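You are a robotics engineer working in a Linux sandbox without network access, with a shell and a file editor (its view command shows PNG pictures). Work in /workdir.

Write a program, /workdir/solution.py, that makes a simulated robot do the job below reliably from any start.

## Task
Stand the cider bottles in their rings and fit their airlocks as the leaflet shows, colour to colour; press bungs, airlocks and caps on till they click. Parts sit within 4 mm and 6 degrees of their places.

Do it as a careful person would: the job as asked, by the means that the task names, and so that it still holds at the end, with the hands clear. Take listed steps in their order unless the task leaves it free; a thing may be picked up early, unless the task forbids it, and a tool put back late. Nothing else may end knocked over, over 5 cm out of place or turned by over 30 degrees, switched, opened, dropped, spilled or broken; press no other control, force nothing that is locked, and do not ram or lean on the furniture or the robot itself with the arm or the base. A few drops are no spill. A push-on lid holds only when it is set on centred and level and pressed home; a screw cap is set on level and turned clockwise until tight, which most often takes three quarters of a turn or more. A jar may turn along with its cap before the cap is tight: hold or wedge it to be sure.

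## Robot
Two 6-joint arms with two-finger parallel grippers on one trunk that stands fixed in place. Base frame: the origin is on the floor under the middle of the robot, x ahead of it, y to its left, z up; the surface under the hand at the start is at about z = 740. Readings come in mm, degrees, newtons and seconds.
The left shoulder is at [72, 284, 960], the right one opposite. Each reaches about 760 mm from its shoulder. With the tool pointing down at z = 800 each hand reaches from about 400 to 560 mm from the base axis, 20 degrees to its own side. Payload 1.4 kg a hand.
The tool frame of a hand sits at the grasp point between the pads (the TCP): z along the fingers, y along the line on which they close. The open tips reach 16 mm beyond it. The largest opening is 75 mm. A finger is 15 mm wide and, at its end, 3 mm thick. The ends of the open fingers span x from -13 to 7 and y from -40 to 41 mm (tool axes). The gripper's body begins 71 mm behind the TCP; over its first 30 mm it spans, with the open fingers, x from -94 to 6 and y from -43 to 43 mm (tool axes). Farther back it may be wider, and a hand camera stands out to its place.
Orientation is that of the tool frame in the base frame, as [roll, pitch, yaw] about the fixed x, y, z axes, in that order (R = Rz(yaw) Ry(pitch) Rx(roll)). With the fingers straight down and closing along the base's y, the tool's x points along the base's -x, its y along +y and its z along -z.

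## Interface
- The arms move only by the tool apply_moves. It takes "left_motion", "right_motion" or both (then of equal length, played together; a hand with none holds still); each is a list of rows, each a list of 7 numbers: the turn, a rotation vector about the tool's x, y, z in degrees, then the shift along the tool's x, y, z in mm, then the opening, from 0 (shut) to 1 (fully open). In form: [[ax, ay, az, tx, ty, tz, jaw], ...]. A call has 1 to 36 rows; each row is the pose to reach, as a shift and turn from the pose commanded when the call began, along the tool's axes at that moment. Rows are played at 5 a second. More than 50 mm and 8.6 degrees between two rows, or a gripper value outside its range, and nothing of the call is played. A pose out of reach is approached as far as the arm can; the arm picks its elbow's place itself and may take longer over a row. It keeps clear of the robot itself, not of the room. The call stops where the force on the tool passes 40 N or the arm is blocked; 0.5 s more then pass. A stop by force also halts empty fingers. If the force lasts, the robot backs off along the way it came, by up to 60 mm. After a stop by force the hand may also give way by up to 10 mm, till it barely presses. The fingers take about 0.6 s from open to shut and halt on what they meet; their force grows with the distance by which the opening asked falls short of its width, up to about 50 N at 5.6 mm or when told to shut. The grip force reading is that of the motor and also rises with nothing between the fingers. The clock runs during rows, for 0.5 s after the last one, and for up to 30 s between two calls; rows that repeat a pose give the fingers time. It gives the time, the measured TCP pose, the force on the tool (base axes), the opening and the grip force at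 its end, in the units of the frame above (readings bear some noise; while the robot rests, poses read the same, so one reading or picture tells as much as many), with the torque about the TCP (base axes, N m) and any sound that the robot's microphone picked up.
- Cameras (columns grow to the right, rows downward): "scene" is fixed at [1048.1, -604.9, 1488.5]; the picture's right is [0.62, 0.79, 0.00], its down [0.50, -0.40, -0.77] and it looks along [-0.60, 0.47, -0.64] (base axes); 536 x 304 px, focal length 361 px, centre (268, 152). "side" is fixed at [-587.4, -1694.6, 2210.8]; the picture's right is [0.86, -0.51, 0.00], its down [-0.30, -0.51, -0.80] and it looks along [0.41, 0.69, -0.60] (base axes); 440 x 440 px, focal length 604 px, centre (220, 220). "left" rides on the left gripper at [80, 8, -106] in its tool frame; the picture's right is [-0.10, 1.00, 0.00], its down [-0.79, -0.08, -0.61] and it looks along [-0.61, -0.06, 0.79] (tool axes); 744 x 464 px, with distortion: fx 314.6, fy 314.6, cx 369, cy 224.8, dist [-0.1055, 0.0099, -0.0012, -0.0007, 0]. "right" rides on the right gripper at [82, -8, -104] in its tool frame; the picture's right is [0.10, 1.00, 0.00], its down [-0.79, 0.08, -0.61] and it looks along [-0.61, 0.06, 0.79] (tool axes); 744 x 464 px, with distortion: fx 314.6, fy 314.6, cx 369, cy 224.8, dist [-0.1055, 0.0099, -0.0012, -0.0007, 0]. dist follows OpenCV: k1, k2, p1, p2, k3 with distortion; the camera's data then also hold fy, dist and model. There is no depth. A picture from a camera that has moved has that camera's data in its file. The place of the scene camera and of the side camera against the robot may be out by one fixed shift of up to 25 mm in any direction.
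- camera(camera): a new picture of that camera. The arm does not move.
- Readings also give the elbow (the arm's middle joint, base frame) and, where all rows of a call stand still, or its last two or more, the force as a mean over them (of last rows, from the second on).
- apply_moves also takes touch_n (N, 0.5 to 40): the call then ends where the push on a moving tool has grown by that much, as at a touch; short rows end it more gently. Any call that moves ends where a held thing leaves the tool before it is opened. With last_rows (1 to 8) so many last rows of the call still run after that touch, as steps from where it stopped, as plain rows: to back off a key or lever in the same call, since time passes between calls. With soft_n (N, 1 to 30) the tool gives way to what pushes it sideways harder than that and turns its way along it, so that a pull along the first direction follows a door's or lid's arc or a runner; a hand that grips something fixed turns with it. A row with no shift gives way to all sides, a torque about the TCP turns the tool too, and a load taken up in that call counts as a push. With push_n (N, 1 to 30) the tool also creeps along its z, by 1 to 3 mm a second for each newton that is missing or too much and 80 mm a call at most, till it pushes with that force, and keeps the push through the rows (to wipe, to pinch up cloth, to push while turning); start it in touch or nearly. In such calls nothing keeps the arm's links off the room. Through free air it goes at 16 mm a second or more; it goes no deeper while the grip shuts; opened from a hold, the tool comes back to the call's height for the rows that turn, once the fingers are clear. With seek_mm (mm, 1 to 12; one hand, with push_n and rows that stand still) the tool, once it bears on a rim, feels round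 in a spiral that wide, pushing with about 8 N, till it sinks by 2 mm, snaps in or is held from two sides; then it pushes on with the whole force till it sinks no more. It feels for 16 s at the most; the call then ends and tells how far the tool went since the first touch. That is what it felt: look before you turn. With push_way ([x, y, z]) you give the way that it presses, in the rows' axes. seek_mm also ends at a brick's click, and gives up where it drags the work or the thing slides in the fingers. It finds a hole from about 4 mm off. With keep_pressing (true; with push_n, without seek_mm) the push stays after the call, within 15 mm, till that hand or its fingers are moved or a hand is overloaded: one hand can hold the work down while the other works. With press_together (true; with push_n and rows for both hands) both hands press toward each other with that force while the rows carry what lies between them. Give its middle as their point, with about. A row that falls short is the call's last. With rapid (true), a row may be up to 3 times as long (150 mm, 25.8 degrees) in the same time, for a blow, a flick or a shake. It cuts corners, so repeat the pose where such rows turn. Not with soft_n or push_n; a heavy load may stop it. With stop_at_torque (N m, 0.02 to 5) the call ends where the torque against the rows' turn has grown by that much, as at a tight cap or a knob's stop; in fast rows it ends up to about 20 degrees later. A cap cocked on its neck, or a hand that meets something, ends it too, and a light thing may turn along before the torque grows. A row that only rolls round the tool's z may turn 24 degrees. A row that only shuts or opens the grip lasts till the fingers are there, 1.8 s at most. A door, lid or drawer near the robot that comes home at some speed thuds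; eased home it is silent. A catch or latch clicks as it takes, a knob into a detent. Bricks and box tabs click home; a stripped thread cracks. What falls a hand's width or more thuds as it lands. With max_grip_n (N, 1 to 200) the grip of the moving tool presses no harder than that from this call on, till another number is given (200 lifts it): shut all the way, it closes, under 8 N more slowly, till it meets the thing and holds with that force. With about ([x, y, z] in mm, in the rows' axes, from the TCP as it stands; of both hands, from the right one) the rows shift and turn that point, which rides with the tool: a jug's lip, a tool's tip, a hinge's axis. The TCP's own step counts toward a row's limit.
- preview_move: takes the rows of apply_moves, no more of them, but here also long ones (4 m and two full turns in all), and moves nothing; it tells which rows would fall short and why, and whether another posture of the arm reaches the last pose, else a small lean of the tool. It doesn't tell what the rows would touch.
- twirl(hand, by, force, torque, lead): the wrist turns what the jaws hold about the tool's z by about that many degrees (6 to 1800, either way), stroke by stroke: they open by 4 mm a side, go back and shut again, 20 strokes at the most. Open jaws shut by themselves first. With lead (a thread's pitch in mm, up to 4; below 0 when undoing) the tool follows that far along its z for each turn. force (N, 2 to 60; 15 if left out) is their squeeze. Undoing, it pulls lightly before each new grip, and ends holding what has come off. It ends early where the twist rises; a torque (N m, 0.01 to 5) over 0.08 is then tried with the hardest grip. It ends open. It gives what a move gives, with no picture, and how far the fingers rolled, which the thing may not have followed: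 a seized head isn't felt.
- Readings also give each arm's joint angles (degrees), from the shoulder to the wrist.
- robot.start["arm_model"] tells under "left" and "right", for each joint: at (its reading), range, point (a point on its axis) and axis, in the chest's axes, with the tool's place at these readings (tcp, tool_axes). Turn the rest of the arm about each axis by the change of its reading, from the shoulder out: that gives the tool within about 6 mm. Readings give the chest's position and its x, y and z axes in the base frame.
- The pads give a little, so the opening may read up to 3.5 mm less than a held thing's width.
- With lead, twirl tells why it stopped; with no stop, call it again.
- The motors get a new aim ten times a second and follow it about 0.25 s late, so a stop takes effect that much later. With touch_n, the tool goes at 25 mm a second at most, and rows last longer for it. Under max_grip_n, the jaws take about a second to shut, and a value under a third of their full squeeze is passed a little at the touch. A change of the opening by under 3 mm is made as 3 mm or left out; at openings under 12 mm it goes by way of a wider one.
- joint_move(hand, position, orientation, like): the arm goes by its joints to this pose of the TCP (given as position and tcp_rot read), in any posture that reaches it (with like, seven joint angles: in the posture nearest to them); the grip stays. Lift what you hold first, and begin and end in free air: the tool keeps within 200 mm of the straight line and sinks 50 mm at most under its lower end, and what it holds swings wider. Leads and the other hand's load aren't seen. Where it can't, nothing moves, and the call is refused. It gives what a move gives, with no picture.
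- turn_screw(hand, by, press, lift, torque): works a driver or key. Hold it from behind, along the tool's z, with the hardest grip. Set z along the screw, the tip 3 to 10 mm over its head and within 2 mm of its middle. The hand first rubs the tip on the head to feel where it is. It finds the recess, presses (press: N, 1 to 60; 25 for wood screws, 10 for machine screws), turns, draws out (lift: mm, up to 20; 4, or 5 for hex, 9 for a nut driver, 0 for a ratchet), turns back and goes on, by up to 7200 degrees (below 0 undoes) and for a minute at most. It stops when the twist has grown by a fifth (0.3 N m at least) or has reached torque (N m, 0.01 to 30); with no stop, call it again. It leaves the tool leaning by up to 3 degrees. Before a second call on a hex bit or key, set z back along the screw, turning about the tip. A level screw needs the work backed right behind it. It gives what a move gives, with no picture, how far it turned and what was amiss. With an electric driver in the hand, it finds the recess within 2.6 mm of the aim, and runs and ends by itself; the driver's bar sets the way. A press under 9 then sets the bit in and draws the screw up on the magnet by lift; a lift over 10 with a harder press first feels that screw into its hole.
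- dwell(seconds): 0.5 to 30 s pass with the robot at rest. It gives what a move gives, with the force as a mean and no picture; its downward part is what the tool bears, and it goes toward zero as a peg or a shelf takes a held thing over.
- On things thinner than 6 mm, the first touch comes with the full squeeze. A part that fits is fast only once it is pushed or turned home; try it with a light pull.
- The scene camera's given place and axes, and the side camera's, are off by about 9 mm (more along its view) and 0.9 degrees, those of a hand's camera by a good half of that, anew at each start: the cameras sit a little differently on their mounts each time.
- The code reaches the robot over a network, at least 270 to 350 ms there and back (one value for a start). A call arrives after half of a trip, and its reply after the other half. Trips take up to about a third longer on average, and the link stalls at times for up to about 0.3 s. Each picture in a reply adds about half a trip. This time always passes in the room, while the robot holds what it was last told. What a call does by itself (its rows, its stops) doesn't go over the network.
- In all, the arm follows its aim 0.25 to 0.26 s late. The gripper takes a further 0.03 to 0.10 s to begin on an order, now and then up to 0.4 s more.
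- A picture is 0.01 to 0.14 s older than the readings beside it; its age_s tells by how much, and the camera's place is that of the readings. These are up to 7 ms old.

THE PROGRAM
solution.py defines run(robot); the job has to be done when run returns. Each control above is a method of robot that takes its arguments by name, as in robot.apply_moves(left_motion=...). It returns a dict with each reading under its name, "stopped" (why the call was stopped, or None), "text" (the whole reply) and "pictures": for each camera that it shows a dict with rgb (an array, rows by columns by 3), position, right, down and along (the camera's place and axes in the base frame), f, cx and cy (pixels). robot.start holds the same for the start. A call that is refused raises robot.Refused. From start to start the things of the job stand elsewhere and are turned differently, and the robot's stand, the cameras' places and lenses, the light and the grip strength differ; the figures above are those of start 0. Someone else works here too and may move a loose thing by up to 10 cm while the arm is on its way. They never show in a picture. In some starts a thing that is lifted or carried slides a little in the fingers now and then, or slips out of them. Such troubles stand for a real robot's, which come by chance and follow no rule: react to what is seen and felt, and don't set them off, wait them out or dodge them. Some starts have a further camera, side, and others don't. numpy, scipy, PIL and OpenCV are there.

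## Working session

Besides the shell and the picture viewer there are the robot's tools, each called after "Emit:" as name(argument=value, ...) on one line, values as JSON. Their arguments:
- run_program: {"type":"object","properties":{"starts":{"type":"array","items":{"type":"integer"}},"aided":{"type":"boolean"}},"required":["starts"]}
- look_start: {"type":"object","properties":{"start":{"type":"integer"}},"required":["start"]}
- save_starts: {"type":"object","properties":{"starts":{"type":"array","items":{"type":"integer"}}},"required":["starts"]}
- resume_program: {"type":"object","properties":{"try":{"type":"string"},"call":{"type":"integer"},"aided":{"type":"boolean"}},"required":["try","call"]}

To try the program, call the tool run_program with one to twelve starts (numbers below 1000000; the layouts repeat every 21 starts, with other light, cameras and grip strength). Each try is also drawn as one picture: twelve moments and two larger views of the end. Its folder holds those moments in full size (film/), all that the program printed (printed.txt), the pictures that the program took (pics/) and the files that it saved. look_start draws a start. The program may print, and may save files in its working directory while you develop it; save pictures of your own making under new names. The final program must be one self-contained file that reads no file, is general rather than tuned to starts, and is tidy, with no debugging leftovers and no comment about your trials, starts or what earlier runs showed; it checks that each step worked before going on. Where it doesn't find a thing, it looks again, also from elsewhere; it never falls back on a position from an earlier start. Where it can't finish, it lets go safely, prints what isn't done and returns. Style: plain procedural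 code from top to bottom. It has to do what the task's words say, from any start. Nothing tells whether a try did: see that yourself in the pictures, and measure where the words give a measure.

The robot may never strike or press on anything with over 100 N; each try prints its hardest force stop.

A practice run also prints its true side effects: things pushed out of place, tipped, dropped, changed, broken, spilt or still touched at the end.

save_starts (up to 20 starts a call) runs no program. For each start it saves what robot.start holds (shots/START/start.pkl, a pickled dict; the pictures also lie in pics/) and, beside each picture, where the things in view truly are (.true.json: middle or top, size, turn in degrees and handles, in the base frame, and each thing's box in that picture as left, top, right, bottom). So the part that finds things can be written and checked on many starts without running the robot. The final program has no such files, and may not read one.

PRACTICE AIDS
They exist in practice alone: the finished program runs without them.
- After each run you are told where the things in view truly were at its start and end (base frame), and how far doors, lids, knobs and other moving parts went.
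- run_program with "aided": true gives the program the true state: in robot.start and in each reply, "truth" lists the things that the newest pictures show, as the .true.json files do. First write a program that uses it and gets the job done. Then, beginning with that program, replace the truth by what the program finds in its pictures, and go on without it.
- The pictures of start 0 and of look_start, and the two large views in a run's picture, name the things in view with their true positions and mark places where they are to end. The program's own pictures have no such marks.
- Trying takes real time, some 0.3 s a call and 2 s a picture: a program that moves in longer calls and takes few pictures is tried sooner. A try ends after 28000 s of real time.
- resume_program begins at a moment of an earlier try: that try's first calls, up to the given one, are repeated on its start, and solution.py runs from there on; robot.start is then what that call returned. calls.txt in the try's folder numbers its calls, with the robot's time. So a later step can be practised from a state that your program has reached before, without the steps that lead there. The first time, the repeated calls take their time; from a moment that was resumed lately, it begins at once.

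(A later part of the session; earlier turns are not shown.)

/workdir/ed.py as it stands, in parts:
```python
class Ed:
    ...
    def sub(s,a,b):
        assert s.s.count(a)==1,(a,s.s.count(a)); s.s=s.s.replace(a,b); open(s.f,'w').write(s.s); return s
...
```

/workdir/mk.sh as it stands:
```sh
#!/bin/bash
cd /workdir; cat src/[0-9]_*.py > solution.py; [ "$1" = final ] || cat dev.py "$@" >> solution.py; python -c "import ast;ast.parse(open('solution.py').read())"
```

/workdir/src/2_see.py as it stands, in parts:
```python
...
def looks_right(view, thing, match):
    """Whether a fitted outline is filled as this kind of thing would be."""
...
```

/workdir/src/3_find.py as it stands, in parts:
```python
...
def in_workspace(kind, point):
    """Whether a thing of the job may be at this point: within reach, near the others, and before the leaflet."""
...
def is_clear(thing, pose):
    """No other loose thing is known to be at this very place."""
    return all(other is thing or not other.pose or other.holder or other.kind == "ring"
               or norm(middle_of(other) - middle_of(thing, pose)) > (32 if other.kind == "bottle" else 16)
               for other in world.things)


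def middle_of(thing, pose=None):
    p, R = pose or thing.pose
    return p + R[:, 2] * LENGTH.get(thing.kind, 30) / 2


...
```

Emit:
run_program(starts=[102864,286069,701660,760251,608905,337250,280803,908452,799316], aided=true)

```text
start 102864: the program ran to its end; ended at 1214 s after 621 calls; force stops 0; side effects: none; picture: runs/041_start102864/film.png
truly, at the start (base frame, mm): red trial bottle middle [300.0, 390.0, 812.0], turned -46.0 degrees; airlock float middle [599.0, 64.0, 762.0], turned -158.0 degrees; green trial bottle middle [401.0, 257.0, 812.0], turned 152.0 degrees; airlock float middle [691.0, -13.0, 762.0], turned 84.0 degrees; blue trial bottle middle [698.0, 323.0, 812.0], turned 107.0 degrees; airlock float middle [610.0, -109.0, 762.0], turned 139.0 degrees; red bung middle [452.0, -256.0, 753.0], turned -89.0 degrees; red airlock middle [652.0, -178.0, 757.0], turned -95.0 degrees; red airlock cap middle [518.0, -227.0, 747.0], turned -147.0 degrees; green bung middle [556.0, -467.0, 753.0], turned -137.0 degrees; green airlock middle [502.0, -369.0, 757.0], turned 85.0 degrees; green airlock cap middle [460.0, -497.0, 747.0], turned 53.0 degrees; blue bung middle [442.0, -347.0, 753.0], turned -4.0 degrees; blue airlock middle [689.0, -285.0, 757.0], turned -83.0 degrees; blue airlock cap middle [299.0, -242.0, 747.0], turned 108.0 degrees; airlock rack middle [598.0, -297.0, 755.0], turned -90.0 degrees
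truly, at the end (base frame, mm): red trial bottle middle [501.0, 99.0, 832.0], turned -112.0 degrees; airlock float middle [501.0, -103.0, 959.0], turned -117.0 degrees; green trial bottle middle [500.0, -1.0, 832.0], turned 125.0 degrees; airlock float middle [501.0, 98.0, 959.0], turned 98.0 degrees; blue trial bottle middle [499.0, -102.0, 832.0], turned 63.0 degrees; airlock float middle [499.0, -1.0, 959.0], turned 142.0 degrees; red bung middle [501.0, 99.0, 906.0], turned -55.0 degrees; red airlock middle [501.0, 99.0, 944.0], turned 131.0 degrees; red airlock cap middle [501.0, 99.0, 983.0], turned -114.0 degrees; green bung middle [500.0, -1.0, 906.0], turned -42.0 degrees; green airlock middle [500.0, -1.0, 944.0], turned -151.0 degrees; green airlock cap middle [500.0, -1.0, 983.0], turned 113.0 degrees; blue bung middle [499.0, -102.0, 906.0], turned 28.0 degrees; blue airlock middle [499.0, -102.0, 944.0], turned -140.0 degrees; blue airlock cap middle [499.0, -102.0, 983.0], turned 79.0 degrees
white float: it is barely in reach
white float: no place to look from
white float: no hand can get at it
All three bottles are fitted.
calls 621 pics 144 t 1214 cpu 100

start 286069: the program ran to its end; ended at 1273 s after 656 calls; force stops 0; side effects: none; picture: runs/041_start286069/film.png
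truly, at the start (base frame, mm): red trial bottle middle [254.0, 376.0, 812.0], turned 31.0 degrees; airlock float middle [604.0, -92.0, 762.0], turned -86.0 degrees; green trial bottle middle [430.0, 594.0, 812.0], turned -20.0 degrees; airlock float middle [556.0, 168.0, 762.0], turned 19.0 degrees; blue trial bottle middle [586.0, 613.0, 812.0], turned -75.0 degrees; airlock float middle [474.0, 174.0, 762.0], turned 59.0 degrees; red bung middle [401.0, -42.0, 753.0], turned 84.0 degrees; red airlock middle [432.0, 13.0, 757.0], turned -82.0 degrees; red airlock cap middle [628.0, -162.0, 747.0], turned 27.0 degrees; green bung middle [543.0, -220.0, 753.0], turned 33.0 degrees; green airlock middle [612.0, -4.0, 757.0], turned -33.0 degrees; green airlock cap middle [341.0, 30.0, 747.0], turned -33.0 degrees; blue bung middle [688.0, -75.0, 753.0], turned 176.0 degrees; blue airlock middle [642.0, 153.0, 757.0], turned 104.0 degrees; blue airlock cap middle [580.0, 283.0, 747.0], turned 23.0 degrees; airlock rack middle [547.0, 46.0, 755.0], turned -86.0 degrees
truly, at the end (base frame, mm): red trial bottle middle [448.0, 449.0, 832.0], turned 61.0 degrees; airlock float middle [451.0, 450.0, 959.0], turned -24.0 degrees; green trial bottle middle [450.0, 349.0, 832.0], turned -52.0 degrees; airlock float middle [448.0, 350.0, 959.0], turned 102.0 degrees; blue trial bottle middle [448.0, 249.0, 832.0], turned -114.0 degrees; airlock float middle [448.0, 248.0, 959.0], turned 9.0 degrees; red bung middle [448.0, 449.0, 906.0], turned 162.0 degrees; red airlock middle [448.0, 449.0, 944.0], turned 96.0 degrees; red airlock cap middle [448.0, 449.0, 983.0], turned 118.0 degrees; green bung middle [450.0, 349.0, 906.0], turned 115.0 degrees; green airlock middle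 [450.0, 349.0, 944.0], turned -142.0 degrees; green airlock cap middle [450.0, 349.0, 983.0], turned 18.0 degrees; blue bung middle [448.0, 249.0, 906.0], turned -127.0 degrees; blue airlock middle [448.0, 249.0, 944.0], turned -163.0 degrees; blue airlock cap middle [448.0, 249.0, 983.0], turned 77.0 degrees
blue airlock: it has moved
All three bottles are fitted.
calls 656 pics 144 t 1273 cpu 113

start 701660: the program ran to its end; ended at 1296 s after 658 calls; force stops 0; side effects: none; picture: runs/041_start701660/film.png
truly, at the start (base frame, mm): red trial bottle middle [348.0, 626.0, 812.0], turned 42.0 degrees; airlock float middle [365.0, -272.0, 762.0], turned -139.0 degrees; green trial bottle middle [353.0, 196.0, 812.0], turned 69.0 degrees; airlock float middle [689.0, 47.0, 762.0], turned -157.0 degrees; blue trial bottle middle [405.0, 333.0, 812.0], turned -5.0 degrees; airlock float middle [488.0, -81.0, 762.0], turned 90.0 degrees; red bung middle [570.0, -301.0, 753.0], turned 9.0 degrees; red airlock middle [659.0, 167.0, 757.0], turned 130.0 degrees; red airlock cap middle [385.0, -124.0, 747.0], turned -171.0 degrees; green bung middle [670.0, -42.0, 753.0], turned 92.0 degrees; green airlock middle [685.0, -281.0, 757.0], turned -129.0 degrees; green airlock cap middle [413.0, -38.0, 747.0], turned 127.0 degrees; blue bung middle [703.0, -166.0, 753.0], turned -35.0 degrees; blue airlock middle [504.0, -159.0, 757.0], turned -33.0 degrees; blue airlock cap middle [637.0, -328.0, 747.0], turned 175.0 degrees; airlock rack middle [580.0, -92.0, 755.0], turned -104.0 degrees
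truly, at the end (base frame, mm): red trial bottle middle [499.0, 299.0, 832.0], turned 23.0 degrees; airlock float middle [498.0, 99.0, 959.0], turned -105.0 degrees; green trial bottle middle [500.0, 200.0, 832.0], turned 76.0 degrees; airlock float middle [498.0, 299.0, 959.0], turned -115.0 degrees; blue trial bottle middle [500.0, 99.0, 832.0], turned -34.0 degrees; airlock float middle [499.0, 199.0, 959.0], turned 119.0 degrees; red bung middle [499.0, 299.0, 906.0], turned 96.0 degrees; red airlock middle [499.0, 299.0, 944.0], turned -162.0 degrees; red airlock cap middle [499.0, 299.0, 983.0], turned -118.0 degrees; green bung middle [500.0, 200.0, 906.0], turned 98.0 degrees; green airlock middle [500.0, 200.0, 944.0], turned 174.0 degrees; green airlock cap middle [500.0, 200.0, 983.0], turned 158.0 degrees; blue bung middle [500.0, 99.0, 906.0], turned -14.0 degrees; blue airlock middle [500.0, 99.0, 944.0], turned -171.0 degrees; blue airlock cap middle [500.0, 99.0, 983.0], turned -140.0 degrees
All three bottles are fitted.
calls 658 pics 142 t 1296 cpu 93

start 760251: the program ran to its end; ended at 1271 s after 634 calls; force stops 0; side effects: none; picture: runs/041_start760251/film.png
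truly, at the start (base frame, mm): red trial bottle middle [308.0, 357.0, 812.0], turned 43.0 degrees; airlock float middle [593.0, 228.0, 762.0], turned -39.0 degrees; green trial bottle middle [421.0, 272.0, 812.0], turned -125.0 degrees; airlock float middle [595.0, -16.0, 762.0], turned 85.0 degrees; blue trial bottle middle [365.0, 156.0, 812.0], turned -176.0 degrees; airlock float middle [710.0, -34.0, 762.0], turned 113.0 degrees; red bung middle [542.0, -431.0, 753.0], turned -129.0 degrees; red airlock middle [469.0, -431.0, 757.0], turned -168.0 degrees; red airlock cap middle [434.0, -288.0, 747.0], turned 81.0 degrees; green bung middle [683.0, -269.0, 753.0], turned -126.0 degrees; green airlock middle [552.0, -303.0, 757.0], turned 151.0 degrees; green airlock cap middle [359.0, 38.0, 747.0], turned -154.0 degrees; blue bung middle [678.0, 39.0, 753.0], turned 162.0 degrees; blue airlock middle [426.0, -196.0, 757.0], turned -142.0 degrees; blue airlock cap middle [282.0, -67.0, 747.0], turned -26.0 degrees
truly, at the end (base frame, mm): red trial bottle middle [501.0, 199.0, 832.0], turned -4.0 degrees; airlock float middle [499.0, -1.0, 959.0], turned -27.0 degrees; green trial bottle middle [499.0, 100.0, 832.0], turned -145.0 degrees; airlock float middle [499.0, 98.0, 959.0], turned 19.0 degrees; blue trial bottle middle [499.0, 0.0, 832.0], turned 162.0 degrees; airlock float middle [500.0, 198.0, 959.0], turned 170.0 degrees; red bung middle [501.0, 199.0, 906.0], turned -40.0 degrees; red airlock middle [501.0, 199.0, 944.0], turned 174.0 degrees; red airlock cap middle [501.0, 199.0, 983.0], turned 126.0 degrees; green bung middle [499.0, 100.0, 906.0], turned -84.0 degrees; green airlock middle [499.0, 100.0, 944.0], turned 138.0 degrees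; green airlock cap middle [499.0, 100.0, 983.0], turned -137.0 degrees; blue bung middle [499.0, 0.0, 906.0], turned 176.0 degrees; blue airlock middle [499.0, 0.0, 944.0], turned -136.0 degrees; blue airlock cap middle [499.0, 0.0, 983.0], turned 9.0 degrees
green bung: it is not where it was
All three bottles are fitted.
calls 634 pics 141 t 1271 cpu 86

start 608905: the program ran to its end; ended at 1318 s after 677 calls; force stops 0; side effects: none; picture: runs/041_start608905/film.png
truly, at the start (base frame, mm): red trial bottle middle [333.0, 676.0, 812.0], turned -108.0 degrees; airlock float middle [332.0, 320.0, 762.0], turned 8.0 degrees; green trial bottle middle [521.0, 682.0, 812.0], turned 90.0 degrees; airlock float middle [273.0, 175.0, 762.0], turned -177.0 degrees; blue trial bottle middle [623.0, 442.0, 812.0], turned 102.0 degrees; airlock float middle [583.0, 215.0, 762.0], turned -74.0 degrees; red bung middle [652.0, -16.0, 753.0], turned 48.0 degrees; red airlock middle [629.0, 103.0, 757.0], turned -27.0 degrees; red airlock cap middle [356.0, 122.0, 747.0], turned 38.0 degrees; green bung middle [629.0, 162.0, 753.0], turned -30.0 degrees; green airlock middle [557.0, 361.0, 757.0], turned -39.0 degrees; green airlock cap middle [249.0, -48.0, 747.0], turned 126.0 degrees; blue bung middle [366.0, -181.0, 753.0], turned -82.0 degrees; blue airlock middle [526.0, 173.0, 757.0], turned -76.0 degrees; blue airlock cap middle [474.0, -177.0, 747.0], turned 94.0 degrees; airlock rack middle [560.0, 50.0, 755.0], turned -90.0 degrees
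truly, at the end (base frame, mm): red trial bottle middle [449.0, 449.0, 832.0], turned 26.0 degrees; airlock float middle [449.0, 349.0, 959.0], turned 11.0 degrees; green trial bottle middle [451.0, 349.0, 832.0], turned 57.0 degrees; airlock float middle [447.0, 251.0, 959.0], turned -123.0 degrees; blue trial bottle middle [449.0, 249.0, 832.0], turned 81.0 degrees; airlock float middle [447.0, 450.0, 959.0], turned -73.0 degrees; red bung middle [449.0, 449.0, 906.0], turned 94.0 degrees; red airlock middle [449.0, 449.0, 944.0], turned -62.0 degrees; red airlock cap middle [449.0, 449.0, 983.0], turned 90.0 degrees; green bung middle [451.0, 349.0, 906.0], turned 39.0 degrees; green airlock middle [451.0, 349.0, 944.0], turned 63.0 degrees; green airlock cap middle [451.0, 349.0, 983.0], turned -155.0 degrees; blue bung middle [449.0, 249.0, 906.0], turned -30.0 degrees; blue airlock middle [449.0, 249.0, 944.0], turned -104.0 degrees; blue airlock cap middle [449.0, 249.0, 983.0], turned 137.0 degrees
red bottle: it slipped from the fingers
red airlock: it slipped from the fingers
All three bottles are fitted.
calls 677 pics 150 t 1318 cpu 101

start 337250: the program ran to its end; ended at 1115 s after 593 calls; force stops 0; side effects: none; picture: runs/041_start337250/film.png
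truly, at the start (base frame, mm): red trial bottle middle [500.0, 321.0, 812.0], turned 119.0 degrees; airlock float middle [456.0, -482.0, 762.0], turned 139.0 degrees; green trial bottle middle [604.0, 411.0, 812.0], turned -73.0 degrees; airlock float middle [342.0, -225.0, 762.0], turned 5.0 degrees; blue trial bottle middle [681.0, 137.0, 812.0], turned -54.0 degrees; airlock float middle [320.0, -400.0, 762.0], turned -173.0 degrees; red bung middle [754.0, -285.0, 753.0], turned 109.0 degrees; red airlock middle [483.0, -361.0, 757.0], turned -176.0 degrees; red airlock cap middle [451.0, -229.0, 747.0], turned -177.0 degrees; green bung middle [566.0, -329.0, 753.0], turned 58.0 degrees; green airlock middle [619.0, -227.0, 757.0], turned -5.0 degrees; green airlock cap middle [509.0, -557.0, 747.0], turned -62.0 degrees; blue bung middle [539.0, -268.0, 753.0], turned -8.0 degrees; blue airlock middle [367.0, -424.0, 757.0], turned -100.0 degrees; blue airlock cap middle [676.0, -194.0, 747.0], turned 58.0 degrees
truly, at the end (base frame, mm): red trial bottle middle [548.0, 50.0, 832.0], turned 89.0 degrees; green trial bottle middle [548.0, -51.0, 832.0], turned -120.0 degrees; blue trial bottle middle [550.0, -151.0, 832.0], turned -107.0 degrees; airlock float middle [547.0, -151.0, 959.0], turned -113.0 degrees; red bung middle [548.0, 50.0, 906.0], turned 146.0 degrees; red airlock middle [548.0, 50.0, 944.0], turned -152.0 degrees; red airlock cap middle [548.0, 50.0, 983.0], turned -150.0 degrees; green bung middle [548.0, -51.0, 906.0], turned 86.0 degrees; green airlock middle [548.0, -51.0, 944.0], turned 174.0 degrees; green airlock cap middle [548.0, -51.0, 983.0], turned -5.0 degrees; blue bung middle [550.0, -151.0, 906.0], turned 4.0 degrees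; blue airlock middle [550.0, -151.0, 944.0], turned -163.0 degrees; blue airlock cap middle [550.0, -151.0, 983.0], turned 55.0 degrees
All three bottles are fitted.
calls 593 pics 128 t 1115 cpu 76

start 280803: the program ran to its end; ended at 1285 s after 663 calls; force stops 0; side effects: none; picture: runs/041_start280803/film.png
truly, at the start (base frame, mm): red trial bottle middle [574.0, 340.0, 812.0], turned 86.0 degrees; airlock float middle [717.0, -146.0, 762.0], turned 38.0 degrees; green trial bottle middle [366.0, 151.0, 812.0], turned -94.0 degrees; airlock float middle [294.0, -199.0, 762.0], turned -13.0 degrees; blue trial bottle middle [342.0, 282.0, 812.0], turned -137.0 degrees; airlock float middle [463.0, -109.0, 762.0], turned -97.0 degrees; red bung middle [544.0, -436.0, 753.0], turned -117.0 degrees; red airlock middle [570.0, -104.0, 757.0], turned -97.0 degrees; red airlock cap middle [445.0, -227.0, 747.0], turned 168.0 degrees; green bung middle [764.0, -349.0, 753.0], turned -106.0 degrees; green airlock middle [726.0, -391.0, 757.0], turned 14.0 degrees; green airlock cap middle [627.0, -37.0, 747.0], turned 1.0 degrees; blue bung middle [487.0, -367.0, 753.0], turned -8.0 degrees; blue airlock middle [621.0, 68.0, 757.0], turned 118.0 degrees; blue airlock cap middle [387.0, -125.0, 747.0], turned -24.0 degrees
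truly, at the end (base frame, mm): red trial bottle middle [500.0, 199.0, 832.0], turned 68.0 degrees; airlock float middle [501.0, 198.0, 959.0], turned 91.0 degrees; green trial bottle middle [500.0, 100.0, 832.0], turned -92.0 degrees; airlock float middle [500.0, 0.0, 959.0], turned 9.0 degrees; blue trial bottle middle [501.0, 1.0, 832.0], turned -178.0 degrees; airlock float middle [501.0, 99.0, 959.0], turned -68.0 degrees; red bung middle [500.0, 199.0, 906.0], turned -33.0 degrees; red airlock middle [500.0, 199.0, 944.0], turned 170.0 degrees; red airlock cap middle [500.0, 199.0, 983.0], turned -151.0 degrees; green bung middle [500.0, 100.0, 906.0], turned -61.0 degrees; green airlock middle [500.0, 100.0, 944.0], turned 142.0 degrees; green airlock cap middle [500.0, 100.0, 983.0], turned 8.0 degrees; blue bung middle [501.0, 1.0, 906.0], turned 35.0 degrees; blue airlock middle [501.0, 1.0, 944.0], turned 131.0 degrees; blue airlock cap middle [501.0, 1.0, 983.0], turned -4.0 degrees
green bung: it is barely in reach
All three bottles are fitted.
calls 663 pics 146 t 1285 cpu 100

start 908452: the program ran to its end; ended at 1240 s after 650 calls; force stops 0; side effects: none; picture: runs/041_start908452/film.png
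truly, at the start (base frame, mm): red trial bottle middle [390.0, 376.0, 812.0], turned -118.0 degrees; airlock float middle [707.0, -4.0, 762.0], turned -167.0 degrees; green trial bottle middle [745.0, 402.0, 812.0], turned -91.0 degrees; airlock float middle [593.0, 29.0, 762.0], turned 72.0 degrees; blue trial bottle middle [653.0, 155.0, 812.0], turned -23.0 degrees; airlock float middle [541.0, -466.0, 762.0], turned 99.0 degrees; red bung middle [312.0, -196.0, 753.0], turned -140.0 degrees; red airlock middle [461.0, -353.0, 757.0], turned 8.0 degrees; red airlock cap middle [393.0, -135.0, 747.0], turned 20.0 degrees; green bung middle [458.0, -161.0, 753.0], turned -125.0 degrees; green airlock middle [689.0, -276.0, 757.0], turned -145.0 degrees; green airlock cap middle [389.0, -361.0, 747.0], turned -111.0 degrees; blue bung middle [491.0, -293.0, 753.0], turned 2.0 degrees; blue airlock middle [703.0, -186.0, 757.0], turned 23.0 degrees; blue airlock cap middle [324.0, -2.0, 747.0], turned 42.0 degrees
truly, at the end (base frame, mm): red trial bottle middle [499.0, 199.0, 832.0], turned -145.0 degrees; airlock float middle [500.0, 200.0, 959.0], turned -119.0 degrees; green trial bottle middle [499.0, 99.0, 832.0], turned -125.0 degrees; airlock float middle [498.0, 101.0, 959.0], turned 52.0 degrees; blue trial bottle middle [500.0, 0.0, 832.0], turned -44.0 degrees; airlock float middle [500.0, 2.0, 959.0], turned 153.0 degrees; red bung middle [499.0, 199.0, 906.0], turned -88.0 degrees; red airlock middle [499.0, 199.0, 944.0], turned 43.0 degrees; red airlock cap middle [499.0, 199.0, 983.0], turned 61.0 degrees; green bung middle [499.0, 99.0, 906.0], turned -98.0 degrees; green airlock middle [499.0, 99.0, 944.0], turned 123.0 degrees; green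 airlock cap middle [499.0, 99.0, 983.0], turned -58.0 degrees; blue bung middle [500.0, 0.0, 906.0], turned 35.0 degrees; blue airlock middle [500.0, 0.0, 944.0], turned 90.0 degrees; blue airlock cap middle [500.0, 0.0, 983.0], turned 28.0 degrees
blue airlock: it has moved
All three bottles are fitted.
calls 650 pics 144 t 1240 cpu 94

start 799316: the program ran to its end; ended at 1309 s after 706 calls; force stops 0; side effects: none; picture: runs/041_start799316/film.png
truly, at the start (base frame, mm): red trial bottle middle [368.0, 550.0, 812.0], turned 108.0 degrees; airlock float middle [358.0, 218.0, 762.0], turned 39.0 degrees; green trial bottle middle [354.0, 387.0, 812.0], turned -4.0 degrees; airlock float middle [605.0, 234.0, 762.0], turned 9.0 degrees; blue trial bottle middle [604.0, 587.0, 812.0], turned -83.0 degrees; airlock float middle [438.0, -203.0, 762.0], turned -47.0 degrees; red bung middle [683.0, -26.0, 753.0], turned 3.0 degrees; red airlock middle [684.0, 112.0, 757.0], turned -55.0 degrees; red airlock cap middle [298.0, 132.0, 747.0], turned -91.0 degrees; green bung middle [529.0, -97.0, 753.0], turned -172.0 degrees; green airlock middle [473.0, 3.0, 757.0], turned 82.0 degrees; green airlock cap middle [387.0, 12.0, 747.0], turned 8.0 degrees; blue bung middle [445.0, -88.0, 753.0], turned -100.0 degrees; blue airlock middle [298.0, 134.0, 771.0], turned -143.0 degrees; blue airlock cap middle [681.0, 290.0, 747.0], turned -100.0 degrees; airlock rack middle [610.0, 0.0, 755.0], turned -90.0 degrees
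truly, at the end (base frame, mm): red trial bottle middle [501.0, 399.0, 832.0], turned 80.0 degrees; airlock float middle [498.0, 199.0, 959.0], turned 23.0 degrees; green trial bottle middle [501.0, 299.0, 832.0], turned -21.0 degrees; airlock float middle [500.0, 398.0, 959.0], turned -30.0 degrees; blue trial bottle middle [499.0, 200.0, 832.0], turned -124.0 degrees; airlock float middle [503.0, 300.0, 959.0], turned 6.0 degrees; red bung middle [501.0, 399.0, 906.0], turned 36.0 degrees; red airlock middle [501.0, 399.0, 944.0], turned 2.0 degrees; red airlock cap middle [501.0, 399.0, 983.0], turned -31.0 degrees; green bung middle [501.0, 299.0, 906.0], turned -131.0 degrees; green airlock middle [501.0, 299.0, 944.0], turned 144.0 degrees; green airlock cap middle [501.0, 299.0, 983.0], turned 50.0 degrees; blue bung middle [499.0, 200.0, 906.0], turned -91.0 degrees; blue airlock middle [499.0, 200.0, 944.0], turned 156.0 degrees; blue airlock cap middle [499.0, 200.0, 983.0], turned -113.0 degrees
green bung: it is not where it was
red airlock: it slipped from the fingers
All three bottles are fitted.
calls 706 pics 156 t 1308 cpu 93
```

```bash
cd /workdir && export OMP_NUM_THREADS=1 && python cups.py 041_start337250:548,50 041_start337250:548,-51 041_start337250:550,-151; grep -v "settle\|open cap\|locate rac" runs/041_start102864/trace.txt | sed -n '14,62p' | cut -c1-160; grep -n "barely" -B5 -A12 runs/041_start280803/trace.txt | cut -c1-150
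```

```text
 37   74.3 pick flo-w  ('r', [24.0, 684.0, 780.0, -0.0, 46.0, 0.0], np.float64(22.0))
 39   95.3    look flo-w[1.00 n83 s3.9] est[690.2 -14.2 762.3] t0 err[-0.8 -1.2  0.3] t0
 41   98.3    locate flo-w None  true[[599.0, 64.0, 762.0], [691.0, -13.0, 762.0], [610.0, -109.0, 762.0]]
 41   98.3    look flo-w[0.92 n83 s3.2] est[692.6 -12.  762.2] t0 err[1.6 1.  0.2] t0
 41   98.3 PRINT white float: it is barely in reach
 41   98.3 recover 
 42  100.6 pick flo-w  ('r', [24.0, 688.0, 779.0, -0.0, 48.0, 0.0], np.float64(22.0))
 44  102.4    look flo-w[0.97 n83 s1.8] est[691.7 -14.  762.2] t0 err[ 0.7 -1.   0.2] t0
 46  104.9    look flo-w[0.92 n83 s1.7] est[691.9 -13.7 762.2] t0 err[ 0.9 -0.7  0.2] t0
 49  111.5    set_jaws w21.0 f14.6
 50  114.3 put_down right  
 51  114.3    locate flo-w None  true[[599.0, 64.0, 762.0], [688.0, -14.0, 795.0], [610.0, -109.0, 762.0]]
 51  114.3    look flo-w[0.96 n86 s3.9] est[691.1 -10.7 795.3] t1 err[3.1 3.3 0.3] t0
 54  128.4    locate flo-w 0.92  est[1352.6   99.   751.3] t89 err[753.6  35.  -10.7] t0
 54  128.4    look flo-w[0.90 n81 s1.3] est[351.4 124.6 783.8] t1 err[-1.6 -1.4 -0.2] t1
 57  134.3    set_jaws w41.0 f0.0
 58  136.1 inspect flo-w 
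 58  136.1 PRINT white float: no place to look from
 58  136.1 recover 
 59  137.8 PRINT white float: no hand can get at it
 59  137.8 recover 
 59  137.8 search flo-w 
 64  154.4    locate flo-w None  true[[599.0, 64.0, 762.0], [348.0, 127.0, 762.0], [610.0, -109.0, 762.0]]
 67  166.9    locate flo-w None  true[[599.0, 64.0, 762.0], [348.0, 127.0, 762.0], [610.0, -109.0, 762.0]]
 72  180.8    locate flo-w 0.88  est[596.   66.  762.3] t180 err[-3.   2.   0.3] t0
 72  180.8 inspect flo-w 
 74  187.2    locate flo-w 0.91  est[598.9  65.1 761.7] t0 err[-0.1  1.1 -0.3] t0
 74  187.2    look flo-w[0.91 n64 s0.9] est[598.9  65.1 761.7] t0 err[-0.1  1.1 -0.3] t0
 74  187.2 pick bot-b  ('l', [2.0, 635.0, 875.0, -0.0, 42.0, 0.0], np.float64(34.0))
 77  195.0    look bot-b[0.90 n84 s1.7] est[696.8 323.5 813. ] t1 err[-1.2  0.5  1. ] t0
 79  197.8    look bot-b[0.89 n62 s1.3] est[695.9 324.  813. ] t1 err[-2.1  1.   1. ] t0
 81  202.1    set_jaws w32.6 f39.1
 82  204.7 insert left rin-b 
 83  204.7    look bot-b[0.88 n57 s1.3] est[694.4 325.3 849. ] t1 err[-0.6  2.3  2. ] t1
 86  213.8    look bot-b[0.89 n59 s0.5] est[478.  -78.  865.6] t1 err[-1.   1.   1.6] t1 | rin-b UNSEEN[none]
 88  216.4    look bot-b[0.88 n58 s0.5] est[499.8 -98.  867.4] t1 err[-1.2  1.   1.4] t1 | rin-b UNSEEN[none]
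 92  222.1    dip True [ 1.1  0.7 -2.4]
 94  224.5    look bot-b[0.85 n52 s0.8] est[ 500.3 -100.6  833.6] t1 err[-1.7  1.4  0.6] t0 | rin-b UNSEEN[none]
 94  224.5    sink True
 96  228.1    set_jaws w52.6 f0.0
 98  229.7    look bot-b[0.81 n51 s1.7] est[ 499.8 -100.1  833.7] t0 err[-1.2  0.9  1.7] t0
 98  229.7 pick bot-g  ('l', [-7.0, 340.0, 875.0, -0.0, 36.0, 0.0], np.float64(34.0))
101  237.8    look bot-g[0.97 n88 s2.6] est[398.9 258.6 813.2] t0 err[-2.1  1.6  1.2] t0
103  240.6    look bot-g[0.91 n71 s1.4] est[398.4 258.8 813.2] t0 err[-2.6  1.8  1.2] t0
106  246.5    set_jaws w33.4 f34.9
107  248.8 insert left rin-g 
108  248.8    look bot-g[0.99 n66 s2.1] est[395.9 260.2 845.3] t0 err[-2.1  1.2  1.3] t1
111  255.9    look bot-g[1.00 n68 s1.2] est[474.6  18.2 866.6] t0 err[-1.4  1.2  1.6] t1 | rin-g UNSEEN[none]
113  258.4    look bot-g[1.00 n66 s0.9] est[499.1   1.  867.2] t0 err[-1.9  1.   2.2] t1 | rin-g UNSEEN[none]
70-131  261.8    set_jaws w53.6 f0.0
71-133  263.4    look bot-b[0.79 n65 s1.9] est[500.5   1.9 832.9] t1 err[-0.5  0.9  0.9] t0
72-133  263.4 pick bun-g  ('r', [-4.0, 695.0, 765.0, 0.0, 56.0, 0.0], np.float64(34.0))
73-137  277.6    look bun-g[1.00 n72 s0.9] est[ 768.9 -347.2  752.4] t0 err[ 4.9  1.8 -0.6] t0
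74-139  280.4    look bun-g[0.96 n75 s0.8] est[ 769.7 -347.5  752.5] t0 err[ 5.7  1.5 -0.5] t0
75:139  280.4 PRINT green bung: it is barely in reach
76-139  280.4 recover 
77-140  282.6 pick air-g  ('r', [-9.0, 644.0, 759.0, 6.0, 44.0, 0.0], np.float64(34.0))
78-143  287.5    look air-g[0.93 n83 s1.8] est[ 731.1 -389.6  757.3] t91 err[5.1 1.4 0.3] t90
79-145  290.2    look air-g[0.93 n83 s1.3] est[ 731.1 -389.8  757.3] t91 err[5.1 1.2 0.3] t90
80-146  292.5    settle miss[-0.5 -0.5 -0.3] trim[0. 0. 0. 0. 0. 0.]
81-147  296.1    set_jaws w33.4 f18.1
82-148  300.5 put_down right bun-g 
83-149  300.5    look air-g[0.82 n74 s2.5] est[ 730.9 -397.4  791.5] t90 err[ 3.9  0.6 -0.5] t91
84-153  314.9    locate air-b None  true[[299.0, 14.0, 757.0]]
85-153  314.9    look air-g[0.98 n88 s1.2] est[339.2 122.2 780.2] t90 err[-5.8 -2.8 -0.8] t90
86-154  317.4    settle miss[-0.9  0.2  0.2] trim[0. 0. 0. 0. 0. 0.]
87-156  320.7    set_jaws w53.4 f0.0
```

View /workdir/view/a.png

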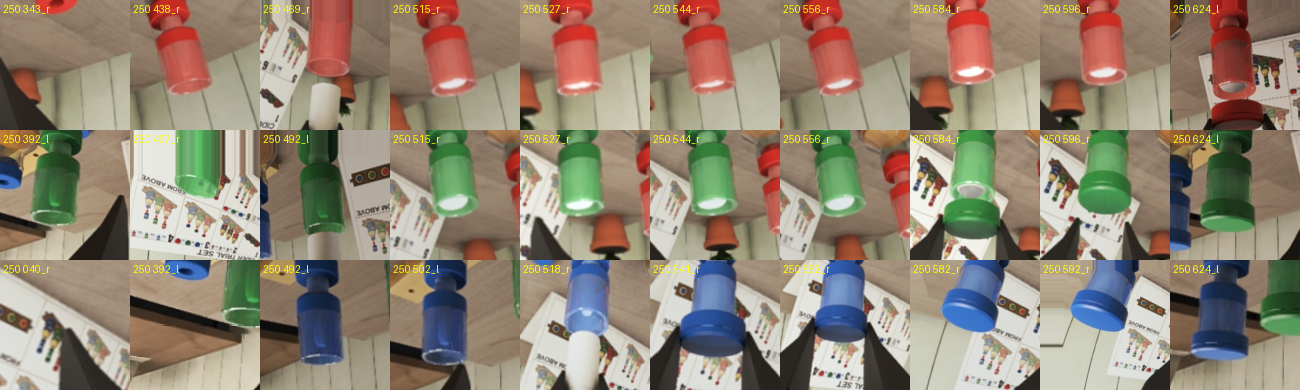

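```bash
cd /workdir && cat src/3_find.py
```

```text
# ---------------------------------------------------------------- finding things

# For each kind: the height of the middle of its colour, and the least area of it (mm2) worth a try.
PATCH = {"ring": (15, 1500), "bottle": (50, 900), "bung": (18, 450), "cap": (10, 550), "airlock": (17, 600),
         "float": (30, 150), "rack": (25, 4000)}
LIKELY, PLAIN, SURE = 0.2, 0.35, 0.8  # support for a pose: from a glimpse, from a plain view, from several


def in_workspace(kind, point):
    """Whether a thing of the job may be at this point: within reach, near the others, and before the leaflet."""
    if world.table is not None and norm((world.table - point)[:, :2]).min() > (280 if kind == "bottle" else 170):
        return False
    if world.leaflet:
        (centre, R), half = world.leaflet
        depth, across, _ = (point - centre) @ R
        if depth > -half[0] and abs(across) < half[1] * 1.3:
            return False
    reach = min(norm((point - arm.base)[:2]) for arm in world.arms)
    return reach < 790 and (point[0] > 130 or abs(point[1]) > 450)


def paleness(view):
    """How much bluer than its surroundings each pixel is: white things stand out from wood."""
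    if "white" not in view.tints:
        blue = view.rgb[..., 2]
        view.tints["white"] = packed(blue / (cv2.medianBlur(blue.copy(), 61) + 8.0) - 1)
    return unpacked(view.tints["white"])


def seeds(view, thing, explained):
    """Middles of the patches of a thing's colour that no known thing explains."""
    tint = paleness(view) if thing.colour == "white" else unpacked(view.tints[thing.colour])
    faintest = {"white": 0.04, "yellow": 0.085}.get(thing.colour, 0.17)
    mask = (tint > faintest) & (explained == 0) & (view.behind_hand == 0)
    mask = cv2.morphologyEx(mask.astype(np.uint8), cv2.MORPH_OPEN, np.ones((2, 2) if thing.kind == "ring" else (3, 3)))
    height, area = PATCH[thing.kind]
    height += TRAY if thing.kind == "ring" else TABLE
    found = []
    for contour in cv2.findContours(mask, cv2.RETR_EXTERNAL, cv2.CHAIN_APPROX_NONE)[0]:
        if len(contour) < 12:
            continue
        corner = contour[:, 0].min(0) - 1
        patch = np.zeros(contour[:, 0].max(0)[::-1] - corner[::-1] + 2, np.uint8)
        cv2.fillPoly(patch, [contour - corner], 1)
        middle = np.argwhere(patch).mean(0)[::-1] + corner
        centre = cast(view, middle, height)[0]
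        scale = view.lens["f"] / norm(centre - view.camera[0])
        size = patch.sum() / scale ** 2
        smallest = area * (0.25 if thing.kind in ("bung", "cap") else 0.7)
        if size < smallest or (thing.colour == "white" and size > 4000) or not in_workspace(thing.kind, centre):
            continue
        found.append(centre)
        if size > 3 * area and thing.kind in ("bung", "cap", "airlock", "float"):
            depth = cv2.distanceTransform(patch, cv2.DIST_L2, 3)
            for _ in range(4):
                _, deepest, _, at = cv2.minMaxLoc(depth)
                point = cast(view, at + corner, height)[0]
                if deepest > 0.4 * RADIUS[thing.kind] * scale and norm(point - centre) > 14:
                    found.append(point)
                cv2.circle(depth, at, int(28 * scale), 0, -1)
    return found


def resting_spread(kind):
    """How exactly a thing rests in its usual way: shifts (mm) and turns (degrees); airlocks may lie on other parts."""
    return {"rack": [200, 200, 0.5, 0.2, 0.2, 30], "airlock": [200, 200, 3, 6, 6, 30]}.get(
        kind, [200, 200, 0.4, 0.3, 0.3, 0])


def resting_poses(thing, seed, eye):
    """Poses, with their spread, in which a thing seen here may rest; once work has begun it may have fallen."""
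    kind, ground = thing.kind, np.r_[seed[:2], TRAY if thing.kind == "ring" else TABLE]
    begun, leans = world.table is not None, [0] * (kind != "airlock")
    if kind == "rack":
        return [(resting(kind, ground, yaw, 0), resting_spread(kind)) for yaw in range(0, 180, 12)]
    leans += [180] * (begun and kind in UPSIDE_DOWN)
    poses = [(resting(kind, ground, 0, lean), resting_spread("cap")) for lean in leans]
    for lean in FALLEN.get(kind, ()) if begun or kind == "airlock" else ():
        low = ground + (seed - eye) * [1, 1, 0] * (TABLE + RADIUS[kind] - seed[2]) / (seed - eye)[2]
        off_centre = {"airlock": 11, "bottle": -17}.get(kind, 0)
        spread = resting_spread(kind) if kind == "airlock" else [200, 200, 0.8, 2.5, 2.5, 30]
        poses += [(resting(kind, low + level(yaw) * off_centre, yaw, lean), spread) for yaw in range(0, 360, 24)]
    return poses


def is_clear(thing, pose):
    """No other loose thing is known to be at this very place."""
    return all(other is thing or not other.pose or other.holder or other.kind == "ring"
               or norm(middle_of(other) - middle_of(thing, pose)) > (32 if other.kind == "bottle" else 16)
               for other in world.things)


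def middle_of(thing, pose=None):
    p, R = pose or thing.pose
    return p + R[:, 2] * LENGTH.get(thing.kind, 30) / 2


def on_axis(thing, height):
    return thing.pose[0] + thing.pose[1][:, 2] * height


def is_fallen_bottle(thing, pose):
    return thing.kind == "bottle" and not is_standing(pose)


def remember():
    return world.cov.copy(), [arm.errors.copy() for arm in world.arms], [thing.pose for thing in world.things]


def restore(memory):
    world.cov = memory[0].copy()
    for arm, errors in zip(world.arms, memory[1]):
        arm.errors = errors.copy()
    for thing, pose in zip(world.things, memory[2]):
        thing.pose = pose


def candidates(view, thing, near=None):
    """Poses in which a thing would explain an unexplained patch of its colour, the best first."""
    explained = np.zeros_like(view.behind_hand)
    for other in world.things:
        if other.pose and other is not thing and not other.holder:
            paint_thing(explained, view, other)
    tries, found, memory = [], [], remember()
    for seed in seeds(view, thing, cv2.dilate(explained, np.ones((3, 3)))):
        if near is None or norm((seed - near)[:2]) < 150:
            reach = 20 * view.lens["f"] / norm(seed - view.camera[0])
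            lines = [(outline(view, thing, pose), pose, sigma)
                     for pose, sigma in resting_poses(thing, seed, view.camera[0])]
            ranked = [(best_shift(view, thing.colour, line, reach)[1], pose, sigma, reach)
                      for line, pose, sigma in lines if line.share > 0.35 and len(line.points) >= 10]
            tries += sorted(ranked, key=lambda t: -t[0])[:5]
    for _, pose, sigma, reach in sorted(tries, key=lambda t: -t[0])[:10]:
        assume(thing, pose, sigma)
        match = fit(view, thing, reach)
        if (match and match.score > 0.65 and match.line.share > 0.35 and match.surprise < 4
                and is_clear(thing, match.pose) and looks_right(view, thing, match)
                and (thing.colour != "white" or shines_white(view, thing, match))):
            found.append((match, pose, sigma))
        restore(memory)
    return sorted(found, key=lambda f: -f[0].score * f[0].line.share - 0.05 * f[1][1][2, 2])


def track(view, thing, least=0.5):
    """Match a known thing where it is expected; the farther off a match lies, the better it has to be."""
    match = fit(view, thing)
    if (match and match.score > least and match.count >= 10 and match.surprise < min(4.5, 10 * match.score - 2.5)
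            and (thing.holder or len(thing.stack) > 1 or looks_right(view, thing, match))):
        absorb(view, match)
        return match


def study(view, least=0.5):
    """Update all things that a picture shows, and note their matches."""
    let_play(view.arm, view.q)
    place_camera(view)
    mark_hidden(view)
    for thing in world.things:
        thing.seen = track(view, thing, least) if thing.pose and thing.holder in (None, view.arm) else None


def support(thing, views):
    """How strongly these pictures speak for the thing's pose (above 0) or against it."""
    total = 0.0
    for view in views:
        place_camera(view)
        share = outline(view, thing, thing.pose).share
        if share > 0.3:
            match = track(view, thing)
            total += share * ((match.score ** 2 if match else 0) - 0.3)
    return total


def locate(thing, views, near=None, least=LIKELY):
    """Find a thing afresh: of all poses that some picture suggests, take the one that most pictures bear out."""
    thing.pose = thing.holder = None
    for view in views:
        place_camera(view)
        mark_hidden(view)
    memory, tried, best = remember(), [], (least, None, None)
    for view in views:
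        place_camera(view)
        for match, pose, sigma in candidates(view, thing, near):
            if all(norm(match.pose[0] - p) > 5 for p in tried):
                tried.append(match.pose[0])
                assume(thing, pose, sigma)
                absorb(view, match)
                total = match.line.share * (match.score ** 2 - 0.3)
                total += support(thing, [other for other in views if other is not view])
                best = max(best, (total * (1 + 0.1 * pose[1][2, 2]), remember(), match), key=lambda b: b[0])
                restore(memory)
                place_camera(view)
        if best[0] > 4:
            break
    restore(best[1] or memory)
    thing.ends_known = True
    if best[2] and world.table is not None and (thing.kind == "float" or is_fallen_bottle(thing, thing.pose)):
        thing.ends_known = any(track(view, thing) and ends_agree(view, thing, thing.pose) > 0 for view in views)
    return best[2]


def locate_missing(views, least):
    for thing in world.things:
        if not thing.pose:
            locate(thing, views, least=least)


def refit(view, thing, poses, sigma, least, allowed=lambda pose: True):
    """Fit a thing from each of these poses and keep the best match, if its score is good enough."""
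    memory, best = remember(), (least, None, None)
    for pose in poses:
        assume(thing, pose, sigma, thing.holder)
        match = fit(view, thing)
        if (match and match.score > best[0] and match.surprise < 4 and allowed(match.pose)
                and looks_right(view, thing, match)):
            absorb(view, match)
            best = match.score, remember(), match
        restore(memory)
        place_camera(view)
    restore(best[1] or memory)
    place_camera(view)
    return best[2]


def swung(pose, pivot, lean):
    """A pose turned by this rotation vector about a point."""
    return pivot + turn(lean) @ (pose[0] - pivot), turn(lean) @ pose[1]


def find_askew(view, thing):
    """Find a part that has come to sit askew on its stack."""
    pivot = on_axis(thing, min(LENGTH[thing.kind] / 2, 13))
    leans = [0 * X, *(22 * level(np.arange(0, 360, 60.0)))]
    return refit(view, thing, [moved(swung(thing.pose, pivot, lean), np.r_[4 * Z, 0 * X]) for lean in leans],
                 [5, 5, 4, 10, 10, 0], 0.7)


def find_slid(view, thing):
    """Find a held part that has slid or swung in the fingers."""
    def facing(pose):
        return np.sign(pose[1][:, 2] @ (view.camera[0] - middle_of(thing, pose)))

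    # A squat part has the same outline from above and from below: take it that the same end faces the camera.
    end, squat = facing(pose_in(view, thing)), thing.kind in ("bung", "cap")
    poses = [moved(swung(thing.pose, HOLD[thing.kind][1] * Z, Y * lean), np.r_[thing.pose[1][:, 2] * slide, 0 * X])
             for lean, slide in ((0, 0), (-15, 0), (15, 0), (-30, 0), (30, 0), (0, -9), (0, 9))]
    return refit(view, thing, poses, [4, 1, 4, 3, 8, 3], thing.seen.score + 0.12 if thing.seen else 0.6,
                 lambda pose: not squat or facing(pose) == end)


def find_better(view, thing):
    """Find a pose of a loose part that suits the picture clearly better than its present match."""
    memory, ends_known = remember(), thing.ends_known
    match = locate(thing, [view], middle_of(thing))
    if match and match.score > thing.seen.score + 0.12:
        return match
    restore(memory)
    thing.ends_known = ends_known
    place_camera(view)
    mark_hidden(view)
    return None


def shows_float(view, bottle):
    """Whether the white top of a float shows in a stack's cup."""
    top = on_axis(bottle, SEAT["float"] + LENGTH["float"])
    away = unit((top - view.camera[0]) * [1, 1, 0])
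    rgb = sample(view.rgb, project(view, top + 4 * away + lathe((0, 2), (0, 4))))
    return (rgb.min(1) / (rgb.max(1) + 1) > 0.72).mean() > 0.5


def find_leaflet(views):
    """The standing leaflet as a leaning box (pose, half sizes), from its bottom edge; None if no picture shows it."""
    edges = []
    for view in views:
        place_camera(view)
        pale = (paleness(view) > 0.07) & (view.behind_hand == 0) & (view.owner == 0)
        pale = cv2.morphologyEx(pale.astype(np.uint8), cv2.MORPH_OPEN, np.ones((2, 2)))
        for contour in cv2.findContours(pale, cv2.RETR_EXTERNAL, cv2.CHAIN_APPROX_SIMPLE)[0]:
            corners = cast(view, cv2.approxPolyDP(cv2.convexHull(contour), 4, True), TABLE)
            for a, b in zip(corners, np.roll(corners, 1, 0)):
                middle, back = (a + b) / 2, unit(np.cross(Z, b - a))
                back *= np.sign(back @ middle)
                faces_robot = back @ unit(middle * [1, 1, 0]) > 0.8 and 550 < norm(middle[:2]) < 950
                if 150 < norm(a - b) < 460 and faces_robot and ((corners - middle) @ back).max() > 100:
                    edges.append((a, b, back))
    if not edges:
        return None
    ends = np.array([edge[:2] for edge in edges])
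    on_line = [np.abs((ends - a) @ back).max(1) < 10 for a, _, back in edges]
    best = int(np.argmax([norm(ends[on, 0] - ends[on, 1]).sum() for on in on_line]))
    R = turn(Z * heading(edges[best][2])) @ turn(Y * 18)
    across = (ends[on_line[best]] - edges[best][0]) @ R[:, 1]
    centre = edges[best][0] + R @ [50, (across.min() + across.max()) / 2, 140]
    return (centre, R), np.array([50, max(np.ptp(across) / 2, 210), 160])


def sketch(views, memory):
    """Place bungs and caps by their plainest outlines; gives how well all pictures then agree, and that state."""
    restore(memory)
    plain = [thing for thing in world.things if thing.kind in ("bung", "cap")]
    for view in views:
        study(view, 0.8)
        for thing in plain:
            for match, pose, sigma in [] if thing.pose else candidates(view, thing)[:1]:
                if match.score > 0.85 and match.line.share > 0.9:
                    assume(thing, pose, sigma)
                    absorb(view, match)
    return sum(support(thing, views) for thing in plain if thing.pose), remember()


def map_table(views):
    """Calibrate both arms on their survey pictures and find all things in them."""
    for arm in world.arms:
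        calibrate_on_fingers(arm, [view for view in views if view.arm is arm])
    memory, blank = remember(), world.cov.copy()
    restore(max((sketch(order, memory) for order in (views, views[::-1])), key=lambda result: result[0])[1])
    for thing in world.things:
        if thing.pose is None or support(thing, views) < 1:
            locate(thing, views, least=SURE)
    world.cov = blank
    for thing in world.things:
        if thing.pose:
            assume(thing, thing.pose, np.minimum(resting_spread(thing.kind), 4))
    for view in views:
        study(view)
    world.leaflet = find_leaflet(views)
```

```bash
cd /workdir && export OMP_NUM_THREADS=1 && python - <<'E'
from ed import Ed
e=Ed('3_find.py')
e.sub('''                and is_clear(thing, match.pose) and looks_right(view, thing, match)
''','''                and in_workspace(thing.kind, middle_of(thing, match.pose))
                and is_clear(thing, match.pose) and looks_right(view, thing, match)
''')
E
sed -n '88,112p' runs/041_start280803/trace.txt | cut -c1-150; grep -l " tow " runs/0[34]*/trace.txt | tr '\n' ' '; for r in runs/0[34]*; do n=${r#*start}; [ $((n%21)) = 12 ] && echo $r $(grep -h "pick bun-g\| tow \|PRINT" $r/trace.txt | cut -c11-75 | head -4 | tr '\n' ';'); done
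```

```text
157  322.6 pick bun-g  ('r', [-4.0, 694.0, 766.0, 0.0, 56.0, 0.0], np.float64(34.0))
160  332.8    look bun-g[1.00 n73 s1.4] est[ 768.4 -347.3  752.6] t0 err[ 4.4  1.7 -0.4] t0
162  335.5    look bun-g[0.97 n76 s0.8] est[ 767.8 -347.3  752.6] t0 err[ 3.8  1.7 -0.4] t0
163  338.1    settle miss[0.1 0.2 0.2] trim[0. 0. 0. 0. 0. 0.]
164  340.9    set_jaws w29.9 f11.8
165  343.6 put_down right  
166  343.6    look bun-g[0.94 n73 s2.8] est[ 767.3 -347.7  787. ] t1 err[4.3 1.3 0. ] t1
170  362.9    look bun-g[0.94 n73 s0.6] est[364.6 292.2 777.4] t5 err[-7.4  0.2 -2.6] t4
172  366.0    settle miss[ 0.1 -0.1 -1.2] trim[ 0.1 -0.2  0.5 -0.6 -0.1 -0.1]
174  369.1    set_jaws w49.9 f0.1
175  370.9 pick bun-g  ('l', [-1.0, 299.0, 770.0, 0.0, 24.0, 0.0], np.float64(34.0))
179  385.9    look bun-g[1.00 n60 s0.7] est[364.5 293.8 753. ] t0 err[-4.5  0.8 -0. ] t0
181  388.7    look bun-g[1.00 n72 s0.5] est[364.4 294.3 753. ] t0 err[-4.6  1.3 -0. ] t0
183  392.0    settle miss[-0.1  0.7 -0.3] trim[ 0.   0.2  0.2 -0.6  0.1  0.1]
184  395.0    set_jaws w30.7 f12.8
185  397.3 insert left bot-g 
186  397.3    look bun-g[0.96 n74 s1.2] est[364.4 294.  785.8] t0 err[-4.6  1.  -0.2] t0
189  402.8    look bun-g[0.91 n69 s2.0] est[472.7 114.8 935.3] t2 err[-2.3  1.8  0.3] t1 | bot-g[0.90 n63 s1.1] est[498.1 101.1 834. ] t1 err[-1.9  2.
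191  405.1    look bun-g[0.92 n71 s1.3] est[498.2 100.9 935.1] t0 err[-1.8  1.9  0.1] t1 | bot-g[0.95 n40 s1.4] est[498.1 101.1 834.1] t1 err[-1.9  2.
193  408.9    settle miss[0.5 0.1 0.6] trim[ 0.1  0.  -0.1 -0.1  0.1  0. ]
194  410.1    dip True [-0.2  0.2 -3.5]
196  411.9    look bun-g[0.90 n62 s1.8] est[498.4 100.9 907.2] t0 err[-1.6  1.9  0.2] t1 | bot-g[0.96 n54 s1.8] est[498.  101.2 834.1] t1 err[-2.   1.
196  411.9    sink True
197  414.1    set_jaws w52.9 f0.1
198  415.9 press bun-g left 
runs/030_start228/trace.txt runs/031_start228/trace.txt runs/031_start253/trace.txt runs/032_start253/trace.txt runs/032_start268/trace.txt runs/034_start333/trace.txt runs/037_start376951/trace.txt runs/039_start564393/trace.txt runs/030_start222 pick bun-g [-4. 56. 0. 0. 20. 34. 0.]; pick bun-g [-31. 20. 0. 0. 20. 34. 0.]; PRINT green airlock: it slipped from the fingers; PRINT red airlock: the fingers missed it;
runs/031_start222 PRINT blue bottle: it lies badly in the fingers; pick bun-g [-4. 56. 0. 0. 20. 34. 0.]; pick bun-g [-29. 20. 0. 0. 20. 34. 0.]; PRINT All three bottles are fitted.;
runs/034_start327 pick bun-g [-4. 56. 0. 0. 20. 34. 6.]; pick bun-g [-29. 20. 0. 0. 20. 34. 0.]; PRINT green bung: it has moved; pick bun-g [310. 20. 0. 0. 20. 34. 0.];
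runs/036_start453 pick bun-g ('r', [-4.0, 696.0, 766.0, 0.0, 56.0, 0.0], np.float; PRINT green bung: something is in the way; pick bun-g ('r', [-4.0, 691.0, 766.0, -0.0, 56.0, 0.0], np.floa; pick bun-g ('l', [-31.0, 326.0, 770.0, 0.0, 16.0, 0.0], np.floa;
runs/038_start221352 pick bun-g ('r', [-4.0, 691.0, 766.0, -0.0, 56.0, 0.0], np.floa; pick bun-g ('l', [-29.0, 344.0, 770.0, 0.0, 20.0, 0.0], np.floa; PRINT red bung: it slipped from the fingers; PRINT red bung: it lies badly in the fingers;
runs/041_start280803 pick bun-g ('r', [-4.0, 695.0, 765.0, 0.0, 56.0, 0.0], np.float; PRINT green bung: it is barely in reach; pick bun-g ('r', [-4.0, 694.0, 766.0, 0.0, 56.0, 0.0], np.float; pick bun-g ('l', [-1.0, 299.0, 770.0, 0.0, 24.0, 0.0], np.float;
```

```bash
cd /workdir && bash mk.sh && awk 'length>120' src/*.py | wc -l
```

```text
0
```

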